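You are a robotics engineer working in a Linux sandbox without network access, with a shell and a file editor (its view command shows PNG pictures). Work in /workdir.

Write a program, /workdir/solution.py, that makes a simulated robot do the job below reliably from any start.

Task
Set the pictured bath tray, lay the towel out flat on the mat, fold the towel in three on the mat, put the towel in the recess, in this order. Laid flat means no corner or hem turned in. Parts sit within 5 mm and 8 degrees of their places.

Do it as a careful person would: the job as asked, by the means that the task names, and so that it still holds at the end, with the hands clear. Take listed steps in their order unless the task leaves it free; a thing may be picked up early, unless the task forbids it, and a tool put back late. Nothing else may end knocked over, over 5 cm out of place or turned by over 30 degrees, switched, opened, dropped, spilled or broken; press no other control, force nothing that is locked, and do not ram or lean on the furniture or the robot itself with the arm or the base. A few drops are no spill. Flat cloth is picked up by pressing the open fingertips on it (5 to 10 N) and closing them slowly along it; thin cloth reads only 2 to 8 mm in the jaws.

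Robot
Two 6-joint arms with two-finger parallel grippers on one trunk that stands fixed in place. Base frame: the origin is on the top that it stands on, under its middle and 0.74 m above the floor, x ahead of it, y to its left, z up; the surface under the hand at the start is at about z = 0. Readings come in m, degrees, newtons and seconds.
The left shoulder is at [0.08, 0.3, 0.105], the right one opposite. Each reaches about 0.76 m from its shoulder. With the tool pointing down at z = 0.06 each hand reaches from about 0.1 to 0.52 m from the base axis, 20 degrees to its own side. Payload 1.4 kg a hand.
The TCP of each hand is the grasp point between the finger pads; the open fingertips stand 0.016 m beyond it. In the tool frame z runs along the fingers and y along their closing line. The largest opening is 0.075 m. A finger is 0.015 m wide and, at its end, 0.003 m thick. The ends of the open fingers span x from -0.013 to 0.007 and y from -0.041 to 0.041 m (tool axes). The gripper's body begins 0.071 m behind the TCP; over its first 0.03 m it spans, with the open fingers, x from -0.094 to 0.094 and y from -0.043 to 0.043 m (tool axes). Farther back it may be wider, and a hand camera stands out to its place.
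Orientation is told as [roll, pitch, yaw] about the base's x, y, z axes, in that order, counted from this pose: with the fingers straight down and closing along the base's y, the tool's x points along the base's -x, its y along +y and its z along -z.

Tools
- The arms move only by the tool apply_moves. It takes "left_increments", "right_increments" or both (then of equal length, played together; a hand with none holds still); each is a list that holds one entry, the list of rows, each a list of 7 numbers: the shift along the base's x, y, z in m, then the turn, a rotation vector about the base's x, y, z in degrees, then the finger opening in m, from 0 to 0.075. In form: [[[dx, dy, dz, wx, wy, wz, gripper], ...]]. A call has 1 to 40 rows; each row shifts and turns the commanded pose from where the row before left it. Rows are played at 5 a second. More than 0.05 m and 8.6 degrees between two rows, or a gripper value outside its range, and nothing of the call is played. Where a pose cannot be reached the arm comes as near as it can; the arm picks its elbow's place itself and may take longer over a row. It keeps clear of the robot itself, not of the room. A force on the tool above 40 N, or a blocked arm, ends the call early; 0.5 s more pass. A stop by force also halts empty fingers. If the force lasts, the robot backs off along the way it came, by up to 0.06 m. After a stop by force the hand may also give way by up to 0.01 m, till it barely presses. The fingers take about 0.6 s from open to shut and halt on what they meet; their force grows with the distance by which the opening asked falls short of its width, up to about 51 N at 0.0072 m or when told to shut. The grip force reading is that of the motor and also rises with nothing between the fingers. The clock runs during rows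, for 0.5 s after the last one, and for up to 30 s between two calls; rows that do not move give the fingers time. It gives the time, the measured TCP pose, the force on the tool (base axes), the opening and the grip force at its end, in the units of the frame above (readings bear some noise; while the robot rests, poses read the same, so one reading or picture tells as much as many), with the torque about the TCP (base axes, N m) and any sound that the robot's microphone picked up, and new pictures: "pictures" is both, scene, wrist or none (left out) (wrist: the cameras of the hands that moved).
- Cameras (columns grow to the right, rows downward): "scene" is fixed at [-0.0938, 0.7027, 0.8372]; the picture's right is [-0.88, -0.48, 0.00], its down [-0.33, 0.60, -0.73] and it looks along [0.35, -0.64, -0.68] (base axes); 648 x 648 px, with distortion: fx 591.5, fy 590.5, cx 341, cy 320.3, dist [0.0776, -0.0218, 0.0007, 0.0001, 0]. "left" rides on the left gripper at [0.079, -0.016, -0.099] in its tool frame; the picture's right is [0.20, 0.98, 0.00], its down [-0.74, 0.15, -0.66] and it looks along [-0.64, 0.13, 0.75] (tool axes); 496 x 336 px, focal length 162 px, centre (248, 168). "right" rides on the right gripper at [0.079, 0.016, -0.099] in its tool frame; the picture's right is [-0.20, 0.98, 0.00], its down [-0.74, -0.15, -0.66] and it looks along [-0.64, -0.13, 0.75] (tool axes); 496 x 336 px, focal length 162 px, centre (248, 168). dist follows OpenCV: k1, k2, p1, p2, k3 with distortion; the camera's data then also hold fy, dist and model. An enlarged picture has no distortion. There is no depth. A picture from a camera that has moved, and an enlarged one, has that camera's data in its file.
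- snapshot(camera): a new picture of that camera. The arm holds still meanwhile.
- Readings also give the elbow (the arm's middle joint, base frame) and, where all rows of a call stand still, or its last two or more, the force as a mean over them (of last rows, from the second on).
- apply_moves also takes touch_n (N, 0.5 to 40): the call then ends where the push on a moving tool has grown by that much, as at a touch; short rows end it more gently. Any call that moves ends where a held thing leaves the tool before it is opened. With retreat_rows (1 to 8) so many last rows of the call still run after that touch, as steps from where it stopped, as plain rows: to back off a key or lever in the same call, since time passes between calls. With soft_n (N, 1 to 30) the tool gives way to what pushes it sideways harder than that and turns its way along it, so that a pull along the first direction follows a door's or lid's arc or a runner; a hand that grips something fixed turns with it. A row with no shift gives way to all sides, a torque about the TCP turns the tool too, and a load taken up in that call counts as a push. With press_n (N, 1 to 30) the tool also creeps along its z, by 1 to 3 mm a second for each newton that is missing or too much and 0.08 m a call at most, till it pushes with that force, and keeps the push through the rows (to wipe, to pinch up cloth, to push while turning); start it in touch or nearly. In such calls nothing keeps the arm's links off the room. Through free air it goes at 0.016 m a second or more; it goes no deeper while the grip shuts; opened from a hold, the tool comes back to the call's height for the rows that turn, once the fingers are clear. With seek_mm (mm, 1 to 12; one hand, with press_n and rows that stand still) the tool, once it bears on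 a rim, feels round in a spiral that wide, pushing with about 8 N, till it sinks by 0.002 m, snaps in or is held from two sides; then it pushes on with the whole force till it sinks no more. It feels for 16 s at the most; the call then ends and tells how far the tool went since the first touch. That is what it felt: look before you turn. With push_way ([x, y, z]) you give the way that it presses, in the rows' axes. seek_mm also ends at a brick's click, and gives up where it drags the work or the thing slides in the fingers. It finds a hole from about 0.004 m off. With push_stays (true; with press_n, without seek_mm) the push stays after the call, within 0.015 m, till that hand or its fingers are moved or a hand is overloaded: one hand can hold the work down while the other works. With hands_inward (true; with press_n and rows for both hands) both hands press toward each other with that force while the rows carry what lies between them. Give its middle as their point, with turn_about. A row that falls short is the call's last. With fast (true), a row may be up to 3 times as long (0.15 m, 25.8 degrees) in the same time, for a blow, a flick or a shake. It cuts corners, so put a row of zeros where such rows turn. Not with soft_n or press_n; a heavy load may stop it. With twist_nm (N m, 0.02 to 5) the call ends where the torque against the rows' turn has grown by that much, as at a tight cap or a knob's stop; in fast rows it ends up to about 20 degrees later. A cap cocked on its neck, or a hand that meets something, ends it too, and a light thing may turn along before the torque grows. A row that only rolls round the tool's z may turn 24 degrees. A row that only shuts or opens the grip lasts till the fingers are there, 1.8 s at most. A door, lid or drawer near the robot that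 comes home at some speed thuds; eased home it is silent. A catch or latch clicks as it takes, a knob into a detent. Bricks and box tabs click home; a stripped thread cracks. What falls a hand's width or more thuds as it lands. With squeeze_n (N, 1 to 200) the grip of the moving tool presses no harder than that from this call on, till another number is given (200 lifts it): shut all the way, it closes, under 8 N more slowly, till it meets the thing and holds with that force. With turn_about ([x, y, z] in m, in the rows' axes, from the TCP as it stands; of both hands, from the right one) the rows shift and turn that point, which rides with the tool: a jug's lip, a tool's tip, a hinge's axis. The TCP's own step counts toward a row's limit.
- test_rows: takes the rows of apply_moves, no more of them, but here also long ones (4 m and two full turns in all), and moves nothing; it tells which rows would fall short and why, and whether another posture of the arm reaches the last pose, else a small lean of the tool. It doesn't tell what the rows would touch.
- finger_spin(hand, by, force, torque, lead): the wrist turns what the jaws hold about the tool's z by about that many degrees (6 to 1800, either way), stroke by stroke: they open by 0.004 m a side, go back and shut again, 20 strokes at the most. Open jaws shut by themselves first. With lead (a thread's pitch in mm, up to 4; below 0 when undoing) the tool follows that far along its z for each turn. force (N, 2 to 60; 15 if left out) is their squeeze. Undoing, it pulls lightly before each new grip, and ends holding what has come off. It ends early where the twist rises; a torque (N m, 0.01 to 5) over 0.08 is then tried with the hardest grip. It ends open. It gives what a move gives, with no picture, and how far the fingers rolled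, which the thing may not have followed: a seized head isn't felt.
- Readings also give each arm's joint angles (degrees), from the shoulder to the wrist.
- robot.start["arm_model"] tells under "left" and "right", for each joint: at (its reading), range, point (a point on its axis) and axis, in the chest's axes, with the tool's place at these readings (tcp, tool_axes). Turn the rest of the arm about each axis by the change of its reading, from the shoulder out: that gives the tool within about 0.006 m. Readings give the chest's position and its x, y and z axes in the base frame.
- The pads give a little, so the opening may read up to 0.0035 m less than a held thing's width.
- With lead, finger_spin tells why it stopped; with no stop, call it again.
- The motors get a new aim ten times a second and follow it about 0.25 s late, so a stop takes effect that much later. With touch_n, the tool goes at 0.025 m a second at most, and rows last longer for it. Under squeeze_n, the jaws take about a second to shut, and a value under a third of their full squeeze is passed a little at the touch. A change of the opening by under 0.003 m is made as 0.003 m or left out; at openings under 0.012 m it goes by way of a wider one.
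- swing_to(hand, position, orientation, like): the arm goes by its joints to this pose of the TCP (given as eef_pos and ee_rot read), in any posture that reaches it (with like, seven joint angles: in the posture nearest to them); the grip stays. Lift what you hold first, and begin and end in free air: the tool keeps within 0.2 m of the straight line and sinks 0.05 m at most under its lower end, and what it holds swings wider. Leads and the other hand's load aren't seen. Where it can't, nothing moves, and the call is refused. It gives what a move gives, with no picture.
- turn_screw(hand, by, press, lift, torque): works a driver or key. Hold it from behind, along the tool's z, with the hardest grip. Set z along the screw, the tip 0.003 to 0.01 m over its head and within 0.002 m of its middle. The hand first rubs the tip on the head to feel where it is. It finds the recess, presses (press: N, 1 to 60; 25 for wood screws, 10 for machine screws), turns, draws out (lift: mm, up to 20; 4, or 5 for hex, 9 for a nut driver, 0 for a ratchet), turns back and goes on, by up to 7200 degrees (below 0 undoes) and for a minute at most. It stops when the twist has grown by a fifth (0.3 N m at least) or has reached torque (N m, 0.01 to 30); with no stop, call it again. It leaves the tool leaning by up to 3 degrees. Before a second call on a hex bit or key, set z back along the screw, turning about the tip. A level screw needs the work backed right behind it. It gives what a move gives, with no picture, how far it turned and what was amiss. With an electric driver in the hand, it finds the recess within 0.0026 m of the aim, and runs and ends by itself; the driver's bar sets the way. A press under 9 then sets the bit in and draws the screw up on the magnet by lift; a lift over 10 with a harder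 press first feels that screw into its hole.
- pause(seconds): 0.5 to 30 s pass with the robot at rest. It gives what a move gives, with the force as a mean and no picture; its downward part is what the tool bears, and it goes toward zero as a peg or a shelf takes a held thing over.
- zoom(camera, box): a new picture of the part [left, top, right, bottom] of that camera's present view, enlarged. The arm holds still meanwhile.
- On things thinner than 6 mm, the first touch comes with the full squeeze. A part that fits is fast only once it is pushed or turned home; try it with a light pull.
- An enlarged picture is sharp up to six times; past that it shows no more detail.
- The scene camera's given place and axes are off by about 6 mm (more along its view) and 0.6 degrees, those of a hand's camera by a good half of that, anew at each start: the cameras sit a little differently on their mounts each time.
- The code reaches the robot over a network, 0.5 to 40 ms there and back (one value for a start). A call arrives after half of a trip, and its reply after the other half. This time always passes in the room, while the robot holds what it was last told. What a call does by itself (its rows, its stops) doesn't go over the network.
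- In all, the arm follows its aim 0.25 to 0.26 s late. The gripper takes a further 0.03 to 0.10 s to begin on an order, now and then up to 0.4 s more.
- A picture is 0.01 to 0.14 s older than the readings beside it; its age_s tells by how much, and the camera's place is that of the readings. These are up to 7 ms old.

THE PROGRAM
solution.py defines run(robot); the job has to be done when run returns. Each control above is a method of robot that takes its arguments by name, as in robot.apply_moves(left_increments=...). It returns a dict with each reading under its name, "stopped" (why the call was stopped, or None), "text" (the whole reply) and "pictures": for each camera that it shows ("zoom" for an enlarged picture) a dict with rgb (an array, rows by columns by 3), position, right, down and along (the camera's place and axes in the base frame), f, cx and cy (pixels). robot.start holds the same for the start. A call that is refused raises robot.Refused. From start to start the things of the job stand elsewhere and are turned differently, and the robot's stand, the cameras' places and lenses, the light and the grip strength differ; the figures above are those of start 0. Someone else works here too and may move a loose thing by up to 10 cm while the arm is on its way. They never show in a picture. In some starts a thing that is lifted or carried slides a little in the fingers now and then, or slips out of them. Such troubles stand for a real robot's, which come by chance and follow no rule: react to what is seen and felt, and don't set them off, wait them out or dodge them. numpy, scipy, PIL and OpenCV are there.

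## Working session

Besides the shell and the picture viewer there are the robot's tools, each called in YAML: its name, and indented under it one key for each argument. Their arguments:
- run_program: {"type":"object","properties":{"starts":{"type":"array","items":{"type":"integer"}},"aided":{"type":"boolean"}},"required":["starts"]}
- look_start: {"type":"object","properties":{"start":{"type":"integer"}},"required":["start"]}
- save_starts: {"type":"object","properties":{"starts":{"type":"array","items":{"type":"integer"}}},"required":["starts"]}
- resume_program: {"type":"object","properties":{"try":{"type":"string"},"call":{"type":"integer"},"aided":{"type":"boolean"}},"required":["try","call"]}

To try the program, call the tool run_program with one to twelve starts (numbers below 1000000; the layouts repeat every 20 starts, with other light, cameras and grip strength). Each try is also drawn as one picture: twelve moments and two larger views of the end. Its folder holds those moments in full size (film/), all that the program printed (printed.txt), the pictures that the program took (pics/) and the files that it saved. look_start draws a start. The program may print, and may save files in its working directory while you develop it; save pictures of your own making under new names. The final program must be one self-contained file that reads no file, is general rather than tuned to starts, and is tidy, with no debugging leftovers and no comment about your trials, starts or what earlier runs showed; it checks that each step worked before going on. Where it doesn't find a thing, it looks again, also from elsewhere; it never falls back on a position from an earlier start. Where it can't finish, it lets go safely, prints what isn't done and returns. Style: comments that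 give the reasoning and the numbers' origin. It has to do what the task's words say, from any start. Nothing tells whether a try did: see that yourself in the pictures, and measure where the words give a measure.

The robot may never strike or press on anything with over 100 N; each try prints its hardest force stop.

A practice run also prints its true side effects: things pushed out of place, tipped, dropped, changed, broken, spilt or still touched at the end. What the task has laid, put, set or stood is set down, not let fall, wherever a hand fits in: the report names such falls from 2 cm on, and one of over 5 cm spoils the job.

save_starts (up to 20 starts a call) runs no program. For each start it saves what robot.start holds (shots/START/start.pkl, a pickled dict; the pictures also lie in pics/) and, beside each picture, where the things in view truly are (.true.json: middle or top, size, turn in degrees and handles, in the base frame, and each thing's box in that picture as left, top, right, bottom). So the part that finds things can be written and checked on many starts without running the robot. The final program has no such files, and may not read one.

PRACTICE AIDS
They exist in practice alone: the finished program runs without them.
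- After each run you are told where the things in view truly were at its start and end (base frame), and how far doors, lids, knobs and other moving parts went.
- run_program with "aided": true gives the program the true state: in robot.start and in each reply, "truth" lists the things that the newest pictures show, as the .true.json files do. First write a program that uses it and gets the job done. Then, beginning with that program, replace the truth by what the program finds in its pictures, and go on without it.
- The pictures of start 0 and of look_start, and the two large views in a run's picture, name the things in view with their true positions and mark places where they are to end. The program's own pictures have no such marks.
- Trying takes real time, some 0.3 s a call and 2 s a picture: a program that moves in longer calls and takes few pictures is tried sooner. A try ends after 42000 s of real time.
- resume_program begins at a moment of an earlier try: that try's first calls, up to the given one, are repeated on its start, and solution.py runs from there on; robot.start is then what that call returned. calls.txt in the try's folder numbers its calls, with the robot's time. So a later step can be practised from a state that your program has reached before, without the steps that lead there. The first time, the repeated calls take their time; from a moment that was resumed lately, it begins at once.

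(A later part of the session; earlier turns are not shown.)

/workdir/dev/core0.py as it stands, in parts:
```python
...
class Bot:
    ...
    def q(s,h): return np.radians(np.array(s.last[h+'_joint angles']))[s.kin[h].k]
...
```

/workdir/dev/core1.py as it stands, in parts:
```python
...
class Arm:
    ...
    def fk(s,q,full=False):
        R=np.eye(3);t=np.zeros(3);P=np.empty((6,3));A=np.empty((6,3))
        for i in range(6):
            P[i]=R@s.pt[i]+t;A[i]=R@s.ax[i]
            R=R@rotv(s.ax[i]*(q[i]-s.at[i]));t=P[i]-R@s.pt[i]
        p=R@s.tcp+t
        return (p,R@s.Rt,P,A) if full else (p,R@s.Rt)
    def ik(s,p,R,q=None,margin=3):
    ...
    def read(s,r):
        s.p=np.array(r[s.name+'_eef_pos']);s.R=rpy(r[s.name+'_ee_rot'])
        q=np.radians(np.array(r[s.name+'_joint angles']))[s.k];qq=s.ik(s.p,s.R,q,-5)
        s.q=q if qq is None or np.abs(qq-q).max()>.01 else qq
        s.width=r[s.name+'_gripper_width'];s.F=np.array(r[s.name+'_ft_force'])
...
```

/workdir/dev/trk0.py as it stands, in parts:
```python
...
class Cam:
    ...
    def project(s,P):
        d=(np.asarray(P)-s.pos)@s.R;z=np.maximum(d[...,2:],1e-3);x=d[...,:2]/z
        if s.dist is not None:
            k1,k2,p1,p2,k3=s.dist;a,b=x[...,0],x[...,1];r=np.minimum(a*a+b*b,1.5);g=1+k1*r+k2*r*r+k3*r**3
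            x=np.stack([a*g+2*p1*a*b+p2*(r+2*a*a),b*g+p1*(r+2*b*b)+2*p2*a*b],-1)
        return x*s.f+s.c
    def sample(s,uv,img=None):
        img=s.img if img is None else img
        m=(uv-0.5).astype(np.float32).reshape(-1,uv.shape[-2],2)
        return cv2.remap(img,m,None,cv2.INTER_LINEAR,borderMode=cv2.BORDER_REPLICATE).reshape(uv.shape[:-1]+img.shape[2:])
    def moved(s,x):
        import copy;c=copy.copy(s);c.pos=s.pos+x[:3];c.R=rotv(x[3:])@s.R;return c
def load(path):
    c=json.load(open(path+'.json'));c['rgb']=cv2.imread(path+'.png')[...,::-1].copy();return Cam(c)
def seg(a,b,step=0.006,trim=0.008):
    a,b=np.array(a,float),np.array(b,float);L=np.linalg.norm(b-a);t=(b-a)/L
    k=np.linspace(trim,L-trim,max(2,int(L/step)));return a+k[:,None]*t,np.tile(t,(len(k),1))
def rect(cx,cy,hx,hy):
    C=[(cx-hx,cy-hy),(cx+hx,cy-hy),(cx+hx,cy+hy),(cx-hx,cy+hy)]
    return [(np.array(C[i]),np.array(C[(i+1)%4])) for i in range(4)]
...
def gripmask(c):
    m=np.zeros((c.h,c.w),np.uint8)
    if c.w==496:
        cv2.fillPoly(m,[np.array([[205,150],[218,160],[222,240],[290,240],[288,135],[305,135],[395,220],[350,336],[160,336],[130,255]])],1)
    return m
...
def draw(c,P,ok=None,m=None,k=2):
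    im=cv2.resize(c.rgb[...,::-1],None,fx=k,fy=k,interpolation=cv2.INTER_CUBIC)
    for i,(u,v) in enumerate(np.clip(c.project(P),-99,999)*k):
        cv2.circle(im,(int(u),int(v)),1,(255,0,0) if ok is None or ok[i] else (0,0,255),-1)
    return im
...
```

View /workdir/v/s.png

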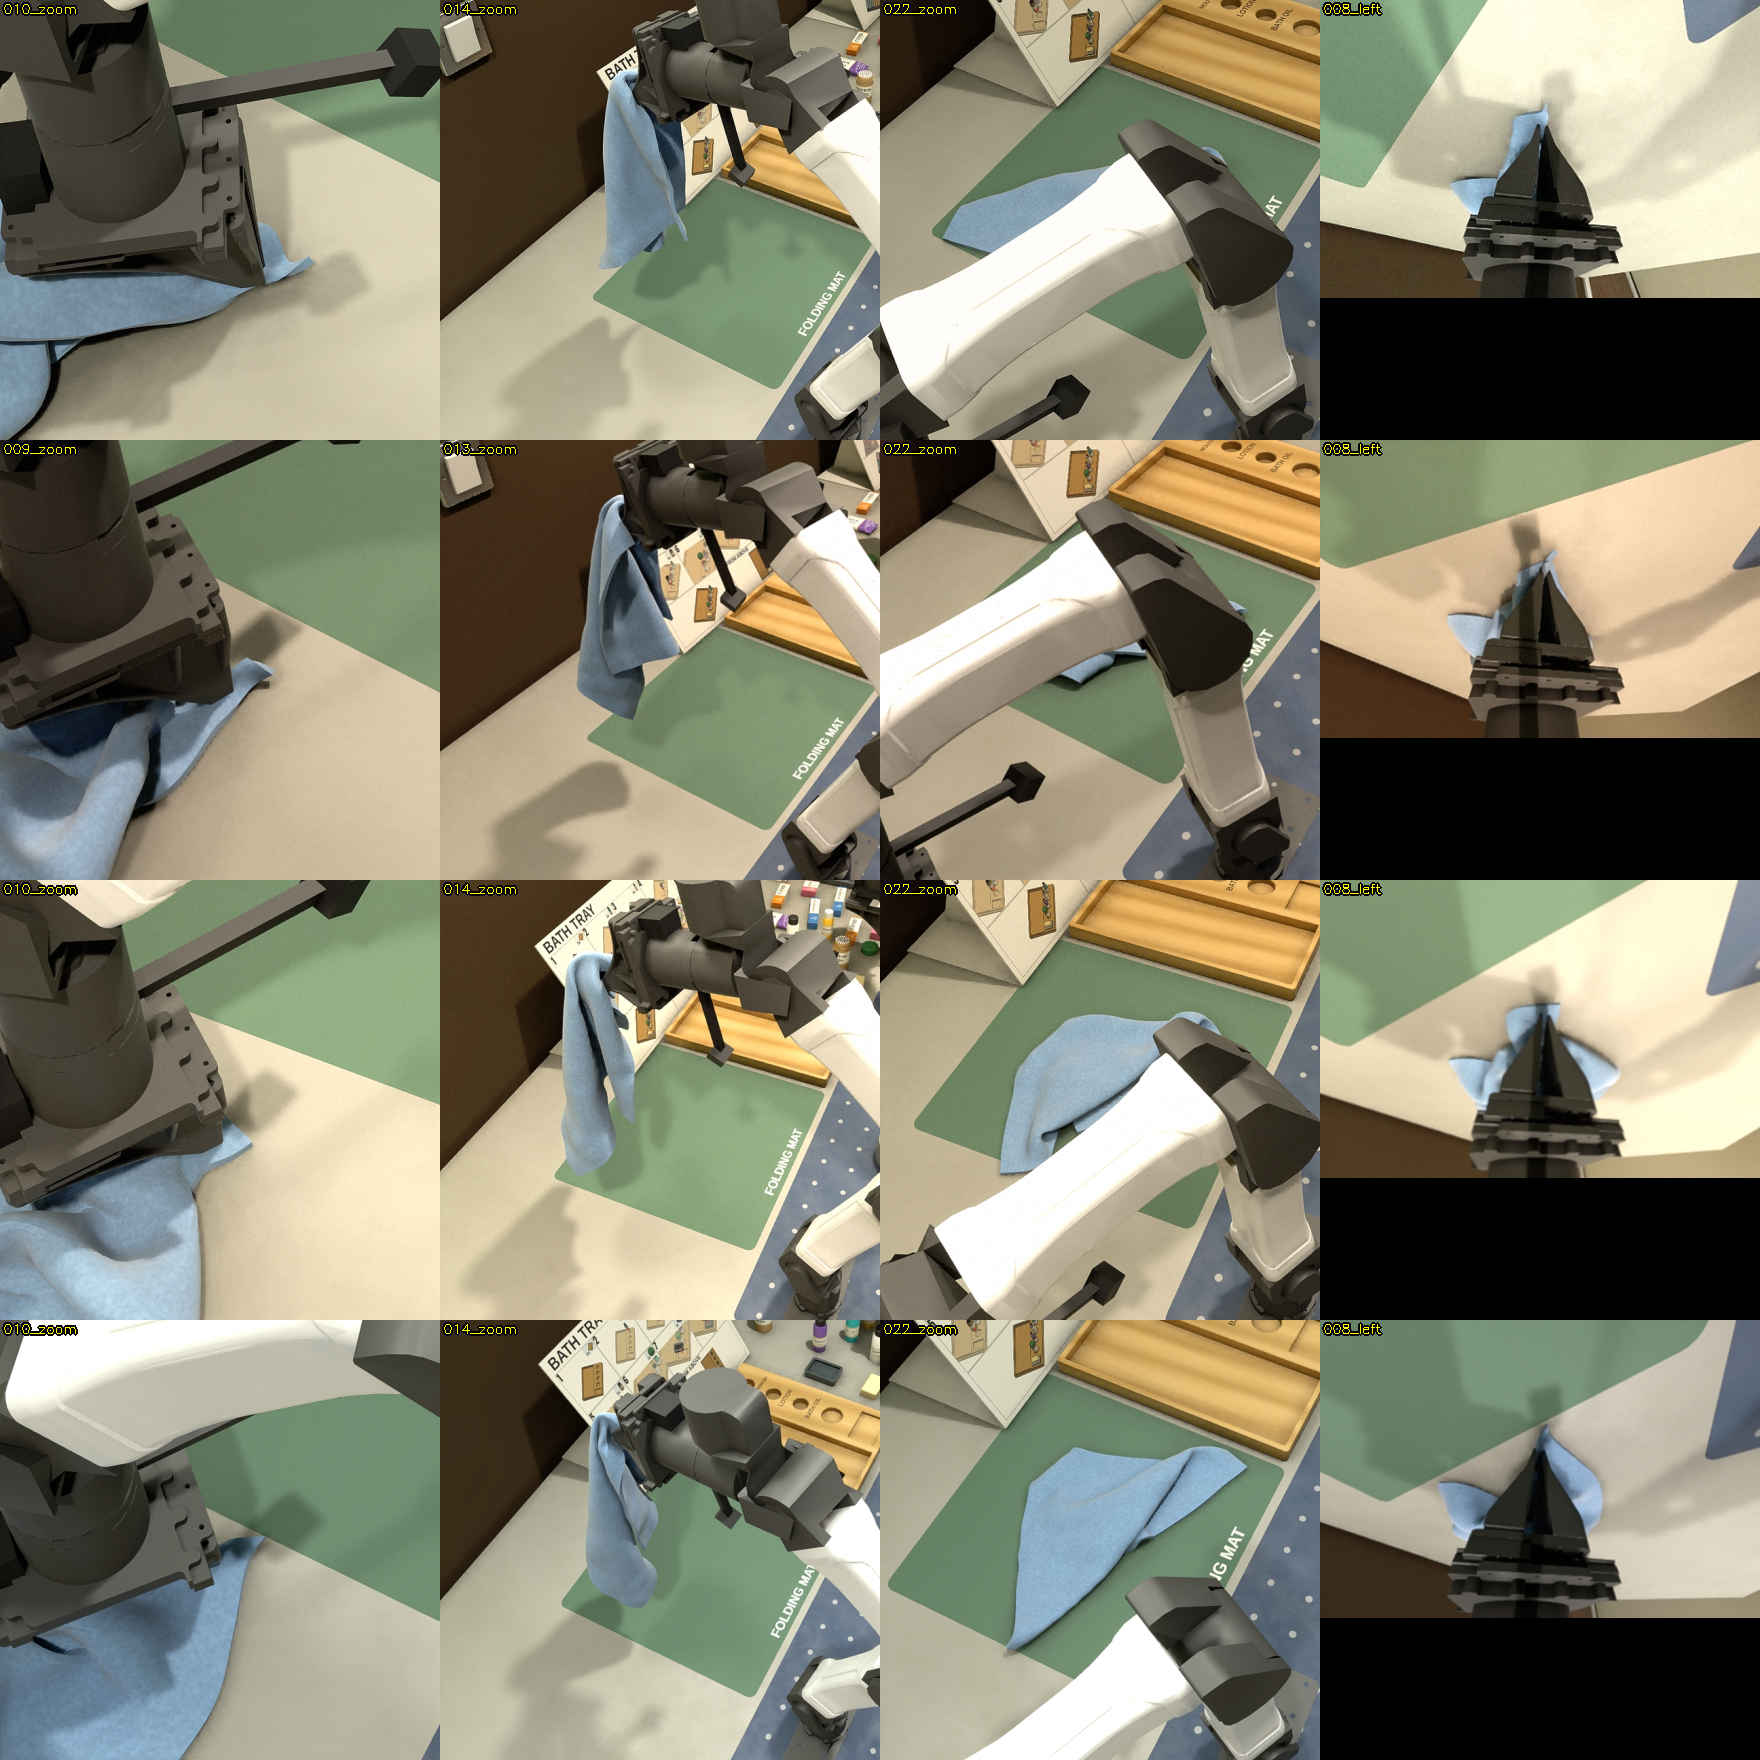

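```bash
cd /workdir; cat > dev/trk1.py <<'E'
import sys;sys.path.insert(0,'/workdir/dev')
from trk0 import *
def hidden(eye,P,T):
    # ray from P to the eye passes through the tray's block
    d=eye-P;lo=np.array([T[0]-.174,T[1]-.124,0]);hi=np.array([T[0]+.174,T[1]+.124,.026])
    with np.errstate(divide='ignore',invalid='ignore'):
        a,b=(lo-P)/d,(hi-P)/d
    t0,t1=np.minimum(a,b).max(1),np.maximum(a,b).min(1)
    return (t0<t1)&(t1>0)
G0=dict(hx=[.1355,.0735,.0115,-.0585],hy=-.071,px=-.135,py=-.071,pw=.0265,pl=.0375,r=.0163,rt=.0213,ox=.175,oy=.125,zt=.0235,zi=.0228,rx=.1665,ry=.0675,rc=.049,mx=0,my=0,mh=.185)
def model(eye,T=(0.355,-0.235),G=G0):
    M=(T[0]+.005+G['mx'],T[1]+.32+G['my']);out=[]
    for a,b in rect(*T,G['ox'],G['oy']):
        n=np.array([(b-a)[1],-(b-a)[0]]);front=(eye[:2]-a)@n>0
        out.append((*seg([*a,G['zt']],[*b,G['zt']],.0061),1 if front else 0))
    for a,b in rect(*M,G['mh'],G['mh']):
        P,t=seg([*a,0],[*b,0],.0061,trim=.015)
        out.append((P,t,np.where(hidden(eye,P,T)|((P[:,0]>M[0]+.18)&(P[:,1]<M[1]-.08)),-1,2)))
    for a,b in rect(T[0],T[1]+G['rc'],G['rx'],G['ry']):
        n=np.array([(b-a)[1],-(b-a)[0]]);front=(eye[:2]-a)@n>0
        out.append((*seg([*a,G['zi']],[*b,G['zi']],.0061),5 if front else 3))
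    for a,b in rect(T[0]+G['px'],T[1]+G['py'],G['pw'],G['pl']):
        n=np.array([(b-a)[1],-(b-a)[0]]);front=(eye[:2]-a)@n>0
        out.append((*seg([*a,G['zi']],[*b,G['zi']],.0041,.004),5 if front else 3))
    for x,r in zip(G['hx'],[G['r']]*3+[G['rt']]):
        t=np.linspace(0,2*np.pi,20,endpoint=False)
        out.append((np.c_[T[0]+x+r*np.cos(t),T[1]+G['hy']+r*np.sin(t),0*t+G['zi']],np.c_[-np.sin(t),np.cos(t),0*t],4))
    return np.vstack([o[0] for o in out]),np.vstack([o[1] for o in out]),np.concatenate([np.broadcast_to(o[2],len(o[0])) for o in out])
def measure(c,P,Tg,kind,rng,mask):
    uv=c.project(P);t=c.project(P+1e-4*Tg)-uv;t/=np.linalg.norm(t,axis=1)[:,None]+1e-12
    n=np.c_[-t[:,1],t[:,0]]
    ok=(((P-c.pos)@c.R[:,2])>0.02)&(uv>3).all(1)&(uv<[c.w-3,c.h-3]).all(1)&(kind>=0)
    uv=np.where(ok[:,None],uv,10)
    k=np.arange(-rng-2,rng+2.01,0.5);pts=uv[:,None]+k[None,:,None]*n[:,None]
    pr=sum(c.sample(pts+o*t[:,None]) for o in(-1,0,1))/3
    bad=(c.sample(pts,mask.astype(np.float32))>0.1)|(pts<1).any(2)|(pts>[c.w-1,c.h-1]).any(2)
    d=pr[:,5:-3]-pr[:,3:-5];i,o=pr[:,:-8]+3,pr[:,8:]+3;K=kind[:,None]
    wood=lambda p:np.log(p[...,0]/p[...,2]);green=lambda p:np.log(p[...,1]/p[...,0])
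    g=np.where((K==0)|(K==2),np.linalg.norm(d,axis=2),np.where(K==1,-1,1)*d.sum(2)/1.7)
    s=g/np.sqrt(pr[:,4:-4].mean(2)+10)
    gate=np.where(K==0,(wood(i)-wood(o)>.15)&(wood(i)>.35),np.where(K==1,wood(i)>.35,np.where(K==2,(green(i)-green(o)>.06)&(green(i)>.08),(wood(i)>.3)&(wood(o)>.3))))
    peak=np.zeros_like(gate);peak[:,1:-1]=(g[:,1:-1]>=g[:,:-2])&(g[:,1:-1]>=g[:,2:])
    sc=np.minimum(s,3+.2*s)*gate*peak*~bad[:,4:-4]*np.exp(-.5*(k[4:-4]/rng)**2)
    j=np.clip(sc.argmax(1),1,g.shape[1]-2);r=np.arange(len(P));a,b,d=g[r,j-1],g[r,j],g[r,j+1]
    ok&=(sc[r,j]>.7)
    off=k[4:-4][j]+0.25*(a-d)/np.minimum(a-2*b+d,-1e-6)
    return ok,uv+off[:,None]*n,n
def track(c,mask,x=np.zeros(6),ranges=(12,8,5,3,2,2),**kw):
    x0=x.copy()
    for rng in ranges:
        cc=c.moved(x);P,Tg,kind=model(cc.pos,**kw)
        ok,m,n=measure(cc,P,Tg,kind,rng,mask)
        if rng>3: ok&=kind!=5
        w=.1/max(.3,rng/4)**2*10
        def res(x): return np.r_[((c.moved(x).project(P[ok])-m[ok])*n[ok]).sum(1),(x-x0)[:3]/.01*rng/2,(x-x0)[3:]/.1]
        s=least_squares(res,x,loss='cauchy',f_scale=max(.3,rng/5),x_scale=.01);x=s.x
    r=s.fun[:-6]
    return x,r,(P,ok,m,n,kind),np.sqrt(np.diag(np.linalg.inv(s.jac.T@s.jac)))
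if __name__=='__main__':
    out=[];x0=np.r_[-.008,.002,-.002,np.radians([0,-2.5,-1.5])]
    for f in sorted(glob.glob('runs/003_start16/pics/*_right.png'))[2:]:
        c=load(f[:-4]);x,r,(P,ok,m,n,kind),sd=track(c,gripmask(c),x0)
        cc=c.moved(x)
        print(f[-13:-10],'dpos',np.round(x[:3]*1000,1),'drot',np.round(np.degrees(x[3:]),2),'n',(abs(r)<.5).sum(),ok.sum(),'med',np.round(np.median(abs(r)),2),'sd',np.round(sd[:3]*300,1),np.round(np.degrees(sd[3:])*.3,2))
        out.append((f,x,sd));cv2.imwrite('v/t'+f[-13:],draw(cc,P,ok))
    pickle.dump(out,open('dev/trk.pkl','wb'))
E
python3 dev/trk1.py
```

```text
013 dpos [-8.8  5.6 -2.9] drot [-1.04 -2.66 -1.97] n 151 189 med 0.22 sd [0.4 0.4 0.3] [0.07 0.1  0.05]
014 dpos [-9.   3.5 -4. ] drot [-0.98 -2.76 -1.5 ] n 208 243 med 0.24 sd [0.3 0.3 0.2] [0.06 0.06 0.04]
016 dpos [-8.5  1.8 -4.1] drot [-0.89 -2.75 -1.51] n 286 351 med 0.18 sd [0.1 0.2 0.1] [0.04 0.04 0.03]
017 dpos [-10.7   3.2  -5. ] drot [-0.22 -3.27 -1.62] n 254 308 med 0.22 sd [0.3 0.2 0.1] [0.04 0.06 0.04]
018 dpos [-8.9  0.6 -2.3] drot [ 0.18 -2.87 -2.01] n 280 360 med 0.16 sd [0.2 0.1 0.1] [0.02 0.04 0.01]
020 dpos [-7.8  5.7 -2.5] drot [-0.69 -3.09 -1.14] n 280 372 med 0.25 sd [0.4 0.2 0.1] [0.05 0.06 0.04]
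021 dpos [-7.  -1.7  2. ] drot [ 0.26 -2.69 -1.89] n 222 280 med 0.2 sd [0.3 0.2 0.1] [0.05 0.05 0.03]
023 dpos [-5.4  6.3 -0.1] drot [-0.8  -2.88 -1.27] n 333 392 med 0.19 sd [0.4 0.2 0.1] [0.05 0.06 0.01]
025 dpos [-8.1  4.7 -3.4] drot [-0.16 -2.73 -1.99] n 188 224 med 0.19 sd [0.5 0.6 0.4] [0.08 0.12 0.08]
026 dpos [-7.9  2.5 -3.9] drot [ 0.07 -2.91 -1.82] n 255 294 med 0.17 sd [0.4 0.4 0.3] [0.05 0.07 0.05]
028 dpos [-7.   6.9 -0. ] drot [ 0.38 -2.12 -2.43] n 118 146 med 0.26 sd [0.3 0.5 0.4] [0.07 0.12 0.11]
029 dpos [-7.3  3.2 -2.5] drot [ 0.66 -2.73 -1.73] n 185 214 med 0.26 sd [0.2 0.2 0.2] [0.04 0.06 0.05]
030 dpos [-9.7  3.7 -4. ] drot [-1.06 -2.89 -1.46] n 147 196 med 0.27 sd [0.1 0.2 0.1] [0.05 0.05 0.03]
032 dpos [-8.3  2.  -4.3] drot [-0.89 -2.68 -1.5 ] n 193 278 med 0.28 sd [0.1 0.2 0.1] [0.04 0.04 0.03]
033 dpos [-9.7 -1.4 -1.9] drot [ 0.56 -2.55 -1.59] n 75 108 med 0.17 sd [0.3 0.2 0.2] [0.05 0.1  0.07]
034 dpos [-8.9 -7.1 -1.6] drot [ 1.36 -2.99 -2.11] n 150 251 med 0.36 sd [0.2 0.1 0.3] [0.05 0.05 0.03]
036 dpos [-5.2  3.3 -3.2] drot [-2.07 -2.53 -1.1 ] n 207 270 med 0.25 sd [0.3 0.5 0.3] [0.14 0.06 0.04]
038 dpos [-17.    4.7   4.2] drot [-1.   -2.59 -1.9 ] n 143 182 med 0.13 sd [0.5 0.3 0.2] [0.06 0.07 0.04]
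039 dpos [-10.9   2.8  -5.2] drot [ 0.81 -3.08 -1.54] n 326 388 med 0.11 sd [0.2 0.1 0.1] [0.02 0.04 0.01]
041 dpos [-10.6   3.4  -4.3] drot [ 1.19 -2.44 -1.85] n 239 267 med 0.08 sd [0.2 0.2 0.2] [0.03 0.05 0.02]
042 dpos [-9.3  2.1 -4.7] drot [ 1.66 -1.7  -1.79] n 109 109 med 0.04 sd [1.5 2.4 0.6] [0.19 0.22 0.28]
043 dpos [-8.6 -2.3  5.4] drot [-0.13 -1.58 -0.58] n 120 180 med 0.19 sd [0.4 0.4 0.2] [0.07 0.07 0.05]
```

```bash
cd /workdir; cat > dev/a2.py <<'E'
import sys;sys.path.insert(0,'/workdir/dev')
from trk1 import *
import core1
np.set_printoptions(precision=2)
d=pickle.load(open('shots/16/start.pkl','rb'));A=core1.Arm('right',d['arm_model']['right'],np.array([0,0,.105]))
L=[l for l in pickle.load(open('runs/003_start16/log.pkl','rb')) if 'right' in l['pics']][1:]
O=pickle.load(open('dev/trk.pkl','rb'));D=[]
for l,(f,x,sd) in zip(L,O):
    c=load(f[:-4]);assert np.abs(c.pos-l['pics']['right']['position']).max()<1e-3
    A.read(l);p,R,P,Ax=A.fk(A.q,True)
    D.append(dict(f=f,c=c,x=x,q=A.q.copy(),p=p,R=R,P=P,Ax=Ax,mask=gripmask(c),dirn=np.sign(A.ik(*l['cmd']['right'],A.q,0)-A.q)))
print('mount',D[0]['R'].T@(D[0]['c'].pos-D[0]['p'])*1000,D[5]['R'].T@(D[5]['c'].pos-D[5]['p'])*1000)
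def grav(e):
    # rough gravity torque on each joint from point masses
    P,Ax=e['P'],e['Ax'];pts=[(P[1]+P[2])/2,(P[2]+P[3])/2,P[3],P[5],e['p']-.1*e['R'][:,2]-.04*e['R'][:,0]];m=[1.4,1.,.4,.4,.7];j0=[1,2,3,4,5]
    return np.array([sum(mm*9.8*np.cross(pt-P[j],[0,0,-1])@Ax[j] for pt,mm,jj in zip(pts,m,j0) if jj>=j) for j in range(6)])
def basis(e,opt):
    J=np.vstack([np.cross(e['Ax'],e['c'].pos-e['P']).T,e['Ax'].T]);B=[J];s=[.05]*6
    M=np.zeros((6,6));M[:3,:3]=e['R'];M[3:,3:]=e['R'];B.append(M);s+=[.004]*3+[.007]*3
    if 'g' in opt:B.append(J[:,1:5]*grav(e)[1:5]);s+=[.005,.005,.02,.02]
    if 'd' in opt:B.append(J*e['dirn']);s+=[.005]*6
    if 's' in opt:B.append(J[:,3:5]*np.tanh(grav(e)[3:5]/.05));s+=[.005]*2
    if 'k' in opt:B.append(J*(e['q']-[0,.5,1.5,1,1.57,0]));s+=[.01]*6
    return np.hstack(B),np.array(s)
G=dict(G0);keys=['hy','px','py','pw','pl','r','rt','ox','oy','zt','zi','rx','ry','rc','mx','my']
def pack(G):return np.r_[[G[k] for k in keys],G['hx']]
def unpack(v):
    g=dict(G0);g.update(zip(keys,v));g['hx']=list(v[-4:]);return g
for it in range(3):
    H=np.eye(20)/.001**2;b=-H@(pack(G)-pack(G0))
    for e in D:
        x,r,(P,ok,m,n,kind),sd=track(e['c'],e['mask'],e['x'],ranges=(3,2,2),G=G);e['x']=x;e['r']=r
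        cc=e['c'].moved(x);f=lambda x,v:((e['c'].moved(x).project(model(cc.pos,G=unpack(v))[0][ok])-m[ok])*n[ok]).sum(1)
        v=pack(G);r=f(x,v);w=1/(1+(r/.3)**2)/.6**2
        Jx=np.array([(f(x+1e-6*u,v)-r)/1e-6 for u in np.eye(6)]).T;Jv=np.array([(f(x,v+1e-7*u)-r)/1e-7 for u in np.eye(20)]).T
        e['H']=Hxx=Jx.T@(w[:,None]*Jx);S=np.linalg.solve(Hxx,Jx.T@(w[:,None]*Jv));Jr=Jv-Jx@S
        H+=Jr.T@(w[:,None]*Jr);b-=Jr.T@(w*r)
    G=unpack(pack(G)+np.linalg.solve(H,b));print(np.median(np.abs(np.concatenate([e['r'] for e in D]))))
    good=[e for e in D if e['f'][-13:-10] not in('038','043') or it>0]
    for opt in (['','g','d','gd','gds','gk','gdk'] if it==2 else ['g']):
        Bs=[basis(e,opt) for e in good];s=Bs[0][1];HH=np.diag(1/s**2);bb=0
        for e,(B,_) in zip(good,Bs):
            W=np.linalg.inv(np.linalg.inv(e['H'])+np.diag([.0005**2]*3+[.0015**2]*3));HH=HH+B.T@W@B;bb=bb+B.T@W@e['x']
        th=np.linalg.solve(HH,bb);res=np.array([e['x']-B@th for e,(B,_) in zip(good,Bs)])
        tcp=res[:,:3]+np.cross(res[:,3:],[e['p']-e['c'].pos for e in good])
        if it==2:print(opt,'rms tcp',tcp.std(0)*1000,'rot',np.degrees(res[:,3:].std(0)),'\n    q',np.degrees(th[:6]),'cam',th[6:9]*1000,np.degrees(th[9:12]),'rest',np.degrees(th[12:]))
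    if it<2:
        for e in D:e['x']=basis(e,'g')[0]@th
print({k:np.round(np.array(v)*1000,2).tolist() for k,v in G.items()})
for e,t,r in zip(good,tcp,res):print(e['f'][-13:-10],t*1000,np.degrees(r[3:]),np.degrees(e['q']).round(),np.median(abs(e['r'])).round(2))
E
python3 dev/a2.py
```

```text
mount [  78.74   15.65 -100.26] [  78.48   16.1  -100.29]
0.19282063086420434
0.14581480166773678
0.124562519943525
 rms tcp [0.74 1.63 2.38] rot [0.18 0.16 0.24] 
    q [ 0.72 -1.88  2.64 -3.06  1.12  2.34] cam [ 5.36 -2.66 -3.35] [-0.09 -0.38 -0.01] rest []
g rms tcp [0.73 1.61 0.94] rot [0.16 0.23 0.24] 
    q [ 0.72 -3.12  3.82 -2.73  1.15  2.3 ] cam [ 4.56 -2.47 -1.69] [-0.11 -0.47  0.02] rest [ 0.16 -0.26  0.56 -1.72]
d rms tcp [0.84 1.67 2.  ] rot [0.16 0.21 0.18] 
    q [ 0.74 -1.98  2.63 -2.92  1.27  2.33] cam [ 4.88 -2.69 -2.63] [-0.11 -0.4   0.  ] rest [-0.06  0.23  0.02 -0.05 -0.13 -0.1 ]
gd rms tcp [0.79 1.7  0.95] rot [0.16 0.23 0.17] 
    q [ 0.72 -3.15  3.75 -2.73  1.27  2.31] cam [ 4.47 -2.51 -1.62] [-0.13 -0.45  0.01] rest [ 0.16 -0.24  0.59 -1.22 -0.07 -0.01 -0.01 -0.   -0.1  -0.1 ]
gds rms tcp [0.81 1.7  0.91] rot [0.16 0.23 0.17] 
    q [ 0.72 -3.15  3.78 -2.64  1.26  2.31] cam [ 4.31 -2.47 -1.39] [-0.14 -0.56  0.01] rest [ 0.16 -0.25  0.65 -0.37 -0.06 -0.01 -0.01  0.01 -0.07 -0.1  -0.   -0.35]
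gk rms tcp [0.68 1.28 0.89] rot [0.16 0.22 0.18] 
    q [ 0.62 -2.65  3.66 -2.35  1.15  2.27] cam [ 4.93 -2.3  -0.5 ] [-0.1  -0.44  0.04] rest [ 0.11 -0.29  0.46 -1.41  0.37  0.36 -0.06 -0.46  0.24 -0.36]
gdk rms tcp [0.68 1.23 0.89] rot [0.15 0.23 0.16] 
    q [ 0.58 -2.71  3.44 -2.37  1.22  2.28] cam [ 4.72 -2.26 -0.56] [-0.11 -0.44  0.04] rest [ 0.11 -0.23  0.42 -1.35 -0.08 -0.02 -0.02  0.01 -0.06  0.06  0.52  0.39 -0.06 -0.46  0.22 -0.36]
{'hx': [136.66, 74.25, 12.04, -58.2], 'hy': -72.12, 'px': -134.9, 'py': -71.82, 'pw': 27.12, 'pl': 38.37, 'r': 16.21, 'rt': 21.68, 'ox': 174.96, 'oy': 124.95, 'zt': 23.63, 'zi': 21.94, 'rx': 166.82, 'ry': 67.78, 'rc': 49.02, 'mx': -0.03, 'my': 0.05, 'mh': 185.0}
013 [-1.76  0.13 -0.32] [-0.08 -0.32  0.32] [-2. 26. 70. 74. 89. -2.] 0.1
014 [-0.97 -0.37 -0.52] [ 0.21 -0.08  0.28] [-2. 15. 88. 78. 90. -2.] 0.1
016 [-0.26 -0.39  1.19] [0.28 0.41 0.12] [ -2.  -8. 111.  77.  90.  -2.] 0.13
017 [-0.75  0.77 -0.66] [ 0.12 -0.23 -0.01] [16. 16. 85. 79. 89. 16.] 0.13
018 [-0.54  1.35 -0.5 ] [-0.06 -0.21 -0.23] [ 23.  16.  86.  79.  89. -36.] 0.09
020 [-0.53  0.54 -0.87] [ 0.16 -0.17 -0.02] [11. 11. 92. 78. 89. 70.] 0.21
021 [-0.33  1.4   0.31] [-0.14 -0.09  0.09] [ 27.  11.  92.  78.  89. -72.] 0.14
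023 [ 0.4   0.68 -0.08] [ 0.21  0.03 -0.24] [11.  8. 95. 77. 90. 90.] 0.16
025 [-0.24 -0.44 -0.3 ] [ 0.1  -0.01 -0.02] [ 0.  4. 86. 68. 90.  1.] 0.11
026 [ 0.05 -0.63  1.29] [0.07 0.31 0.05] [  0. -17. 102.  70.  90.   1.] 0.11
028 [ 0.16 -0.59 -0.21] [ 0.01 -0.07 -0.1 ] [  0.  -0. 111.  29.  90.   1.] 0.11
029 [ 0.   -0.64  0.53] [0.01 0.01 0.02] [  0. -15. 125.  29.  90.   1.] 0.1
030 [ 0.07  0.05 -0.72] [ 0.07 -0.35  0.17] [ -1.  15. 103.  62.  90.  -1.] 0.14
032 [ 0.2  -0.44  0.36] [0.33 0.28 0.16] [ -2.  -6. 124.  61.  90.  -2.] 0.19
033 [-1.16 -1.23 -0.45] [-0.05 -0.29 -0.01] [-2. 37. 70. 73. 90. -2.] 0.16
034 [-1.35  0.75  1.75] [-0.08  0.14  0.04] [ 10. -15. 132.  63.  90. -79.] 0.2
036 [-0.64 -2.65  1.65] [0.45 0.26 0.19] [-16. -16. 118.  78.  90.  73.] 0.13
038 [-1.47 -1.   -0.33] [ 0.13 -0.1  -0.2 ] [-2. 13. 89. 78. 90. -1.] 0.11
039 [-1.31  3.87 -1.45] [-0.09 -0.42 -0.03] [40. 18. 82. 79. 89. -1.] 0.1
041 [ 0.33 -0.28 -0.14] [-0.1  -0.13 -0.34] [51. 25. 71. 74. 89.  1.] 0.09
042 [ 0.9  -0.72 -1.75] [ 0.2  -0.4  -0.05] [54. 38. 51. 66. 91.  3.] 0.04
043 [-0.71 -0.84 -0.41] [ 0.1  -0.16  0.03] [-1. 15. 87. 78. 91. -1.] 0.12
```

```bash
cd /workdir; cat >> dev/a2.py <<'E'
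if len(sys.argv)>1:
    LL=pickle.load(open('runs/003_start16/log.pkl','rb'))
    z=load('runs/003_start16/pics/007_zoom');xs,r,*_=track(z,gripmask(z),ranges=(20,20,12,8,5,3,2,2),G=G);print('scene',xs*1000,np.median(abs(r)))
    Bs=[basis(e,'g') for e in good];s=Bs[0][1];HH=np.diag(1/s**2);bb=0
    for e,(B,_) in zip(good,Bs):
        W=np.linalg.inv(np.linalg.inv(e['H'])+np.diag([.0005**2]*3+[.0015**2]*3));HH=HH+B.T@W@B;bb=bb+B.T@W@e['x']
    th=np.linalg.solve(HH,bb);out=[]
    for l,f in zip(LL[-3:],['045','047','050']):
        A.read(l);p,R,P,Ax=A.fk(A.q,True);g=grav(dict(P=P,Ax=Ax,p=p,R=R));q=A.q+th[:6];q[1:5]+=th[12:]*g[1:5]
        out.append((load(f'runs/003_start16/pics/{f}_zoom').moved(xs),*A.fk(q)))
    e=D[1];q=e['q']+th[:6];q[1:5]+=th[12:]*grav(e)[1:5];out.append((e['c'].moved(basis(e,'g')[0]@th),*A.fk(q)))
    pickle.dump((out,xs),open('dev/grip.pkl','wb'))
E
python3 dev/a2.py 1 | tail -1
cat > dev/a3.py <<'E'
import sys;sys.path.insert(0,'/workdir/dev')
from trk1 import *
from scipy.spatial import ConvexHull
import itertools
out,xs=pickle.load(open('dev/grip.pkl','rb'))
def box(x,y,z):return np.array(list(itertools.product(x,y,z)))
def parts(w):
    o=[]
    for s in(-1,1):
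        f=np.array([[.006,0,.016],[-.006,0,.016],[.006,.003,.016],[-.006,.003,.016],[.006,0,-.062],[.006,.022,-.062],[-.075,0,-.062],[-.075,.022,-.062]])
        f[:,1]=s*(f[:,1]+w/2);o.append(f)
    o.append(box([-.094,.007],[-.048,.048],[-.062,-.095]))
    o.append(box([.062,.096],[.001,.031],[-.082,-.116]))
    o.append(box([-.075,-.014],[-.03,.03],[-.095,-.2]))
    return o
ims=[]
for c,p,R in out:
    k=1 if c.w>500 else 1.93
    im=cv2.resize((255*(c.rgb[...,::-1]/255.)**.6).astype(np.uint8),None,fx=k,fy=k,interpolation=cv2.INTER_CUBIC)
    for P in parts(.075)[:3 if k>1 else 9]:
        uv=c.project(p+P@R.T)*k;cv2.polylines(im,[cv2.convexHull(uv.astype(np.int32))],True,(0,0,255),1)
        for u in uv:cv2.circle(im,(int(u[0]),int(u[1])),2,(0,255,255),-1)
    ims.append(cv2.copyMakeBorder(im,0,648-im.shape[0],0,0,0))
cv2.imwrite('v/s.png',np.vstack([np.hstack([ims[0],ims[1],np.zeros((648,ims[3].shape[1]-648,3),np.uint8)]),np.hstack(ims[2:])]))
E
python3 dev/a3.py
```

```text
scene [-5.94 -1.55  5.42 -0.28  9.53  6.67] 0.213206733812922
```

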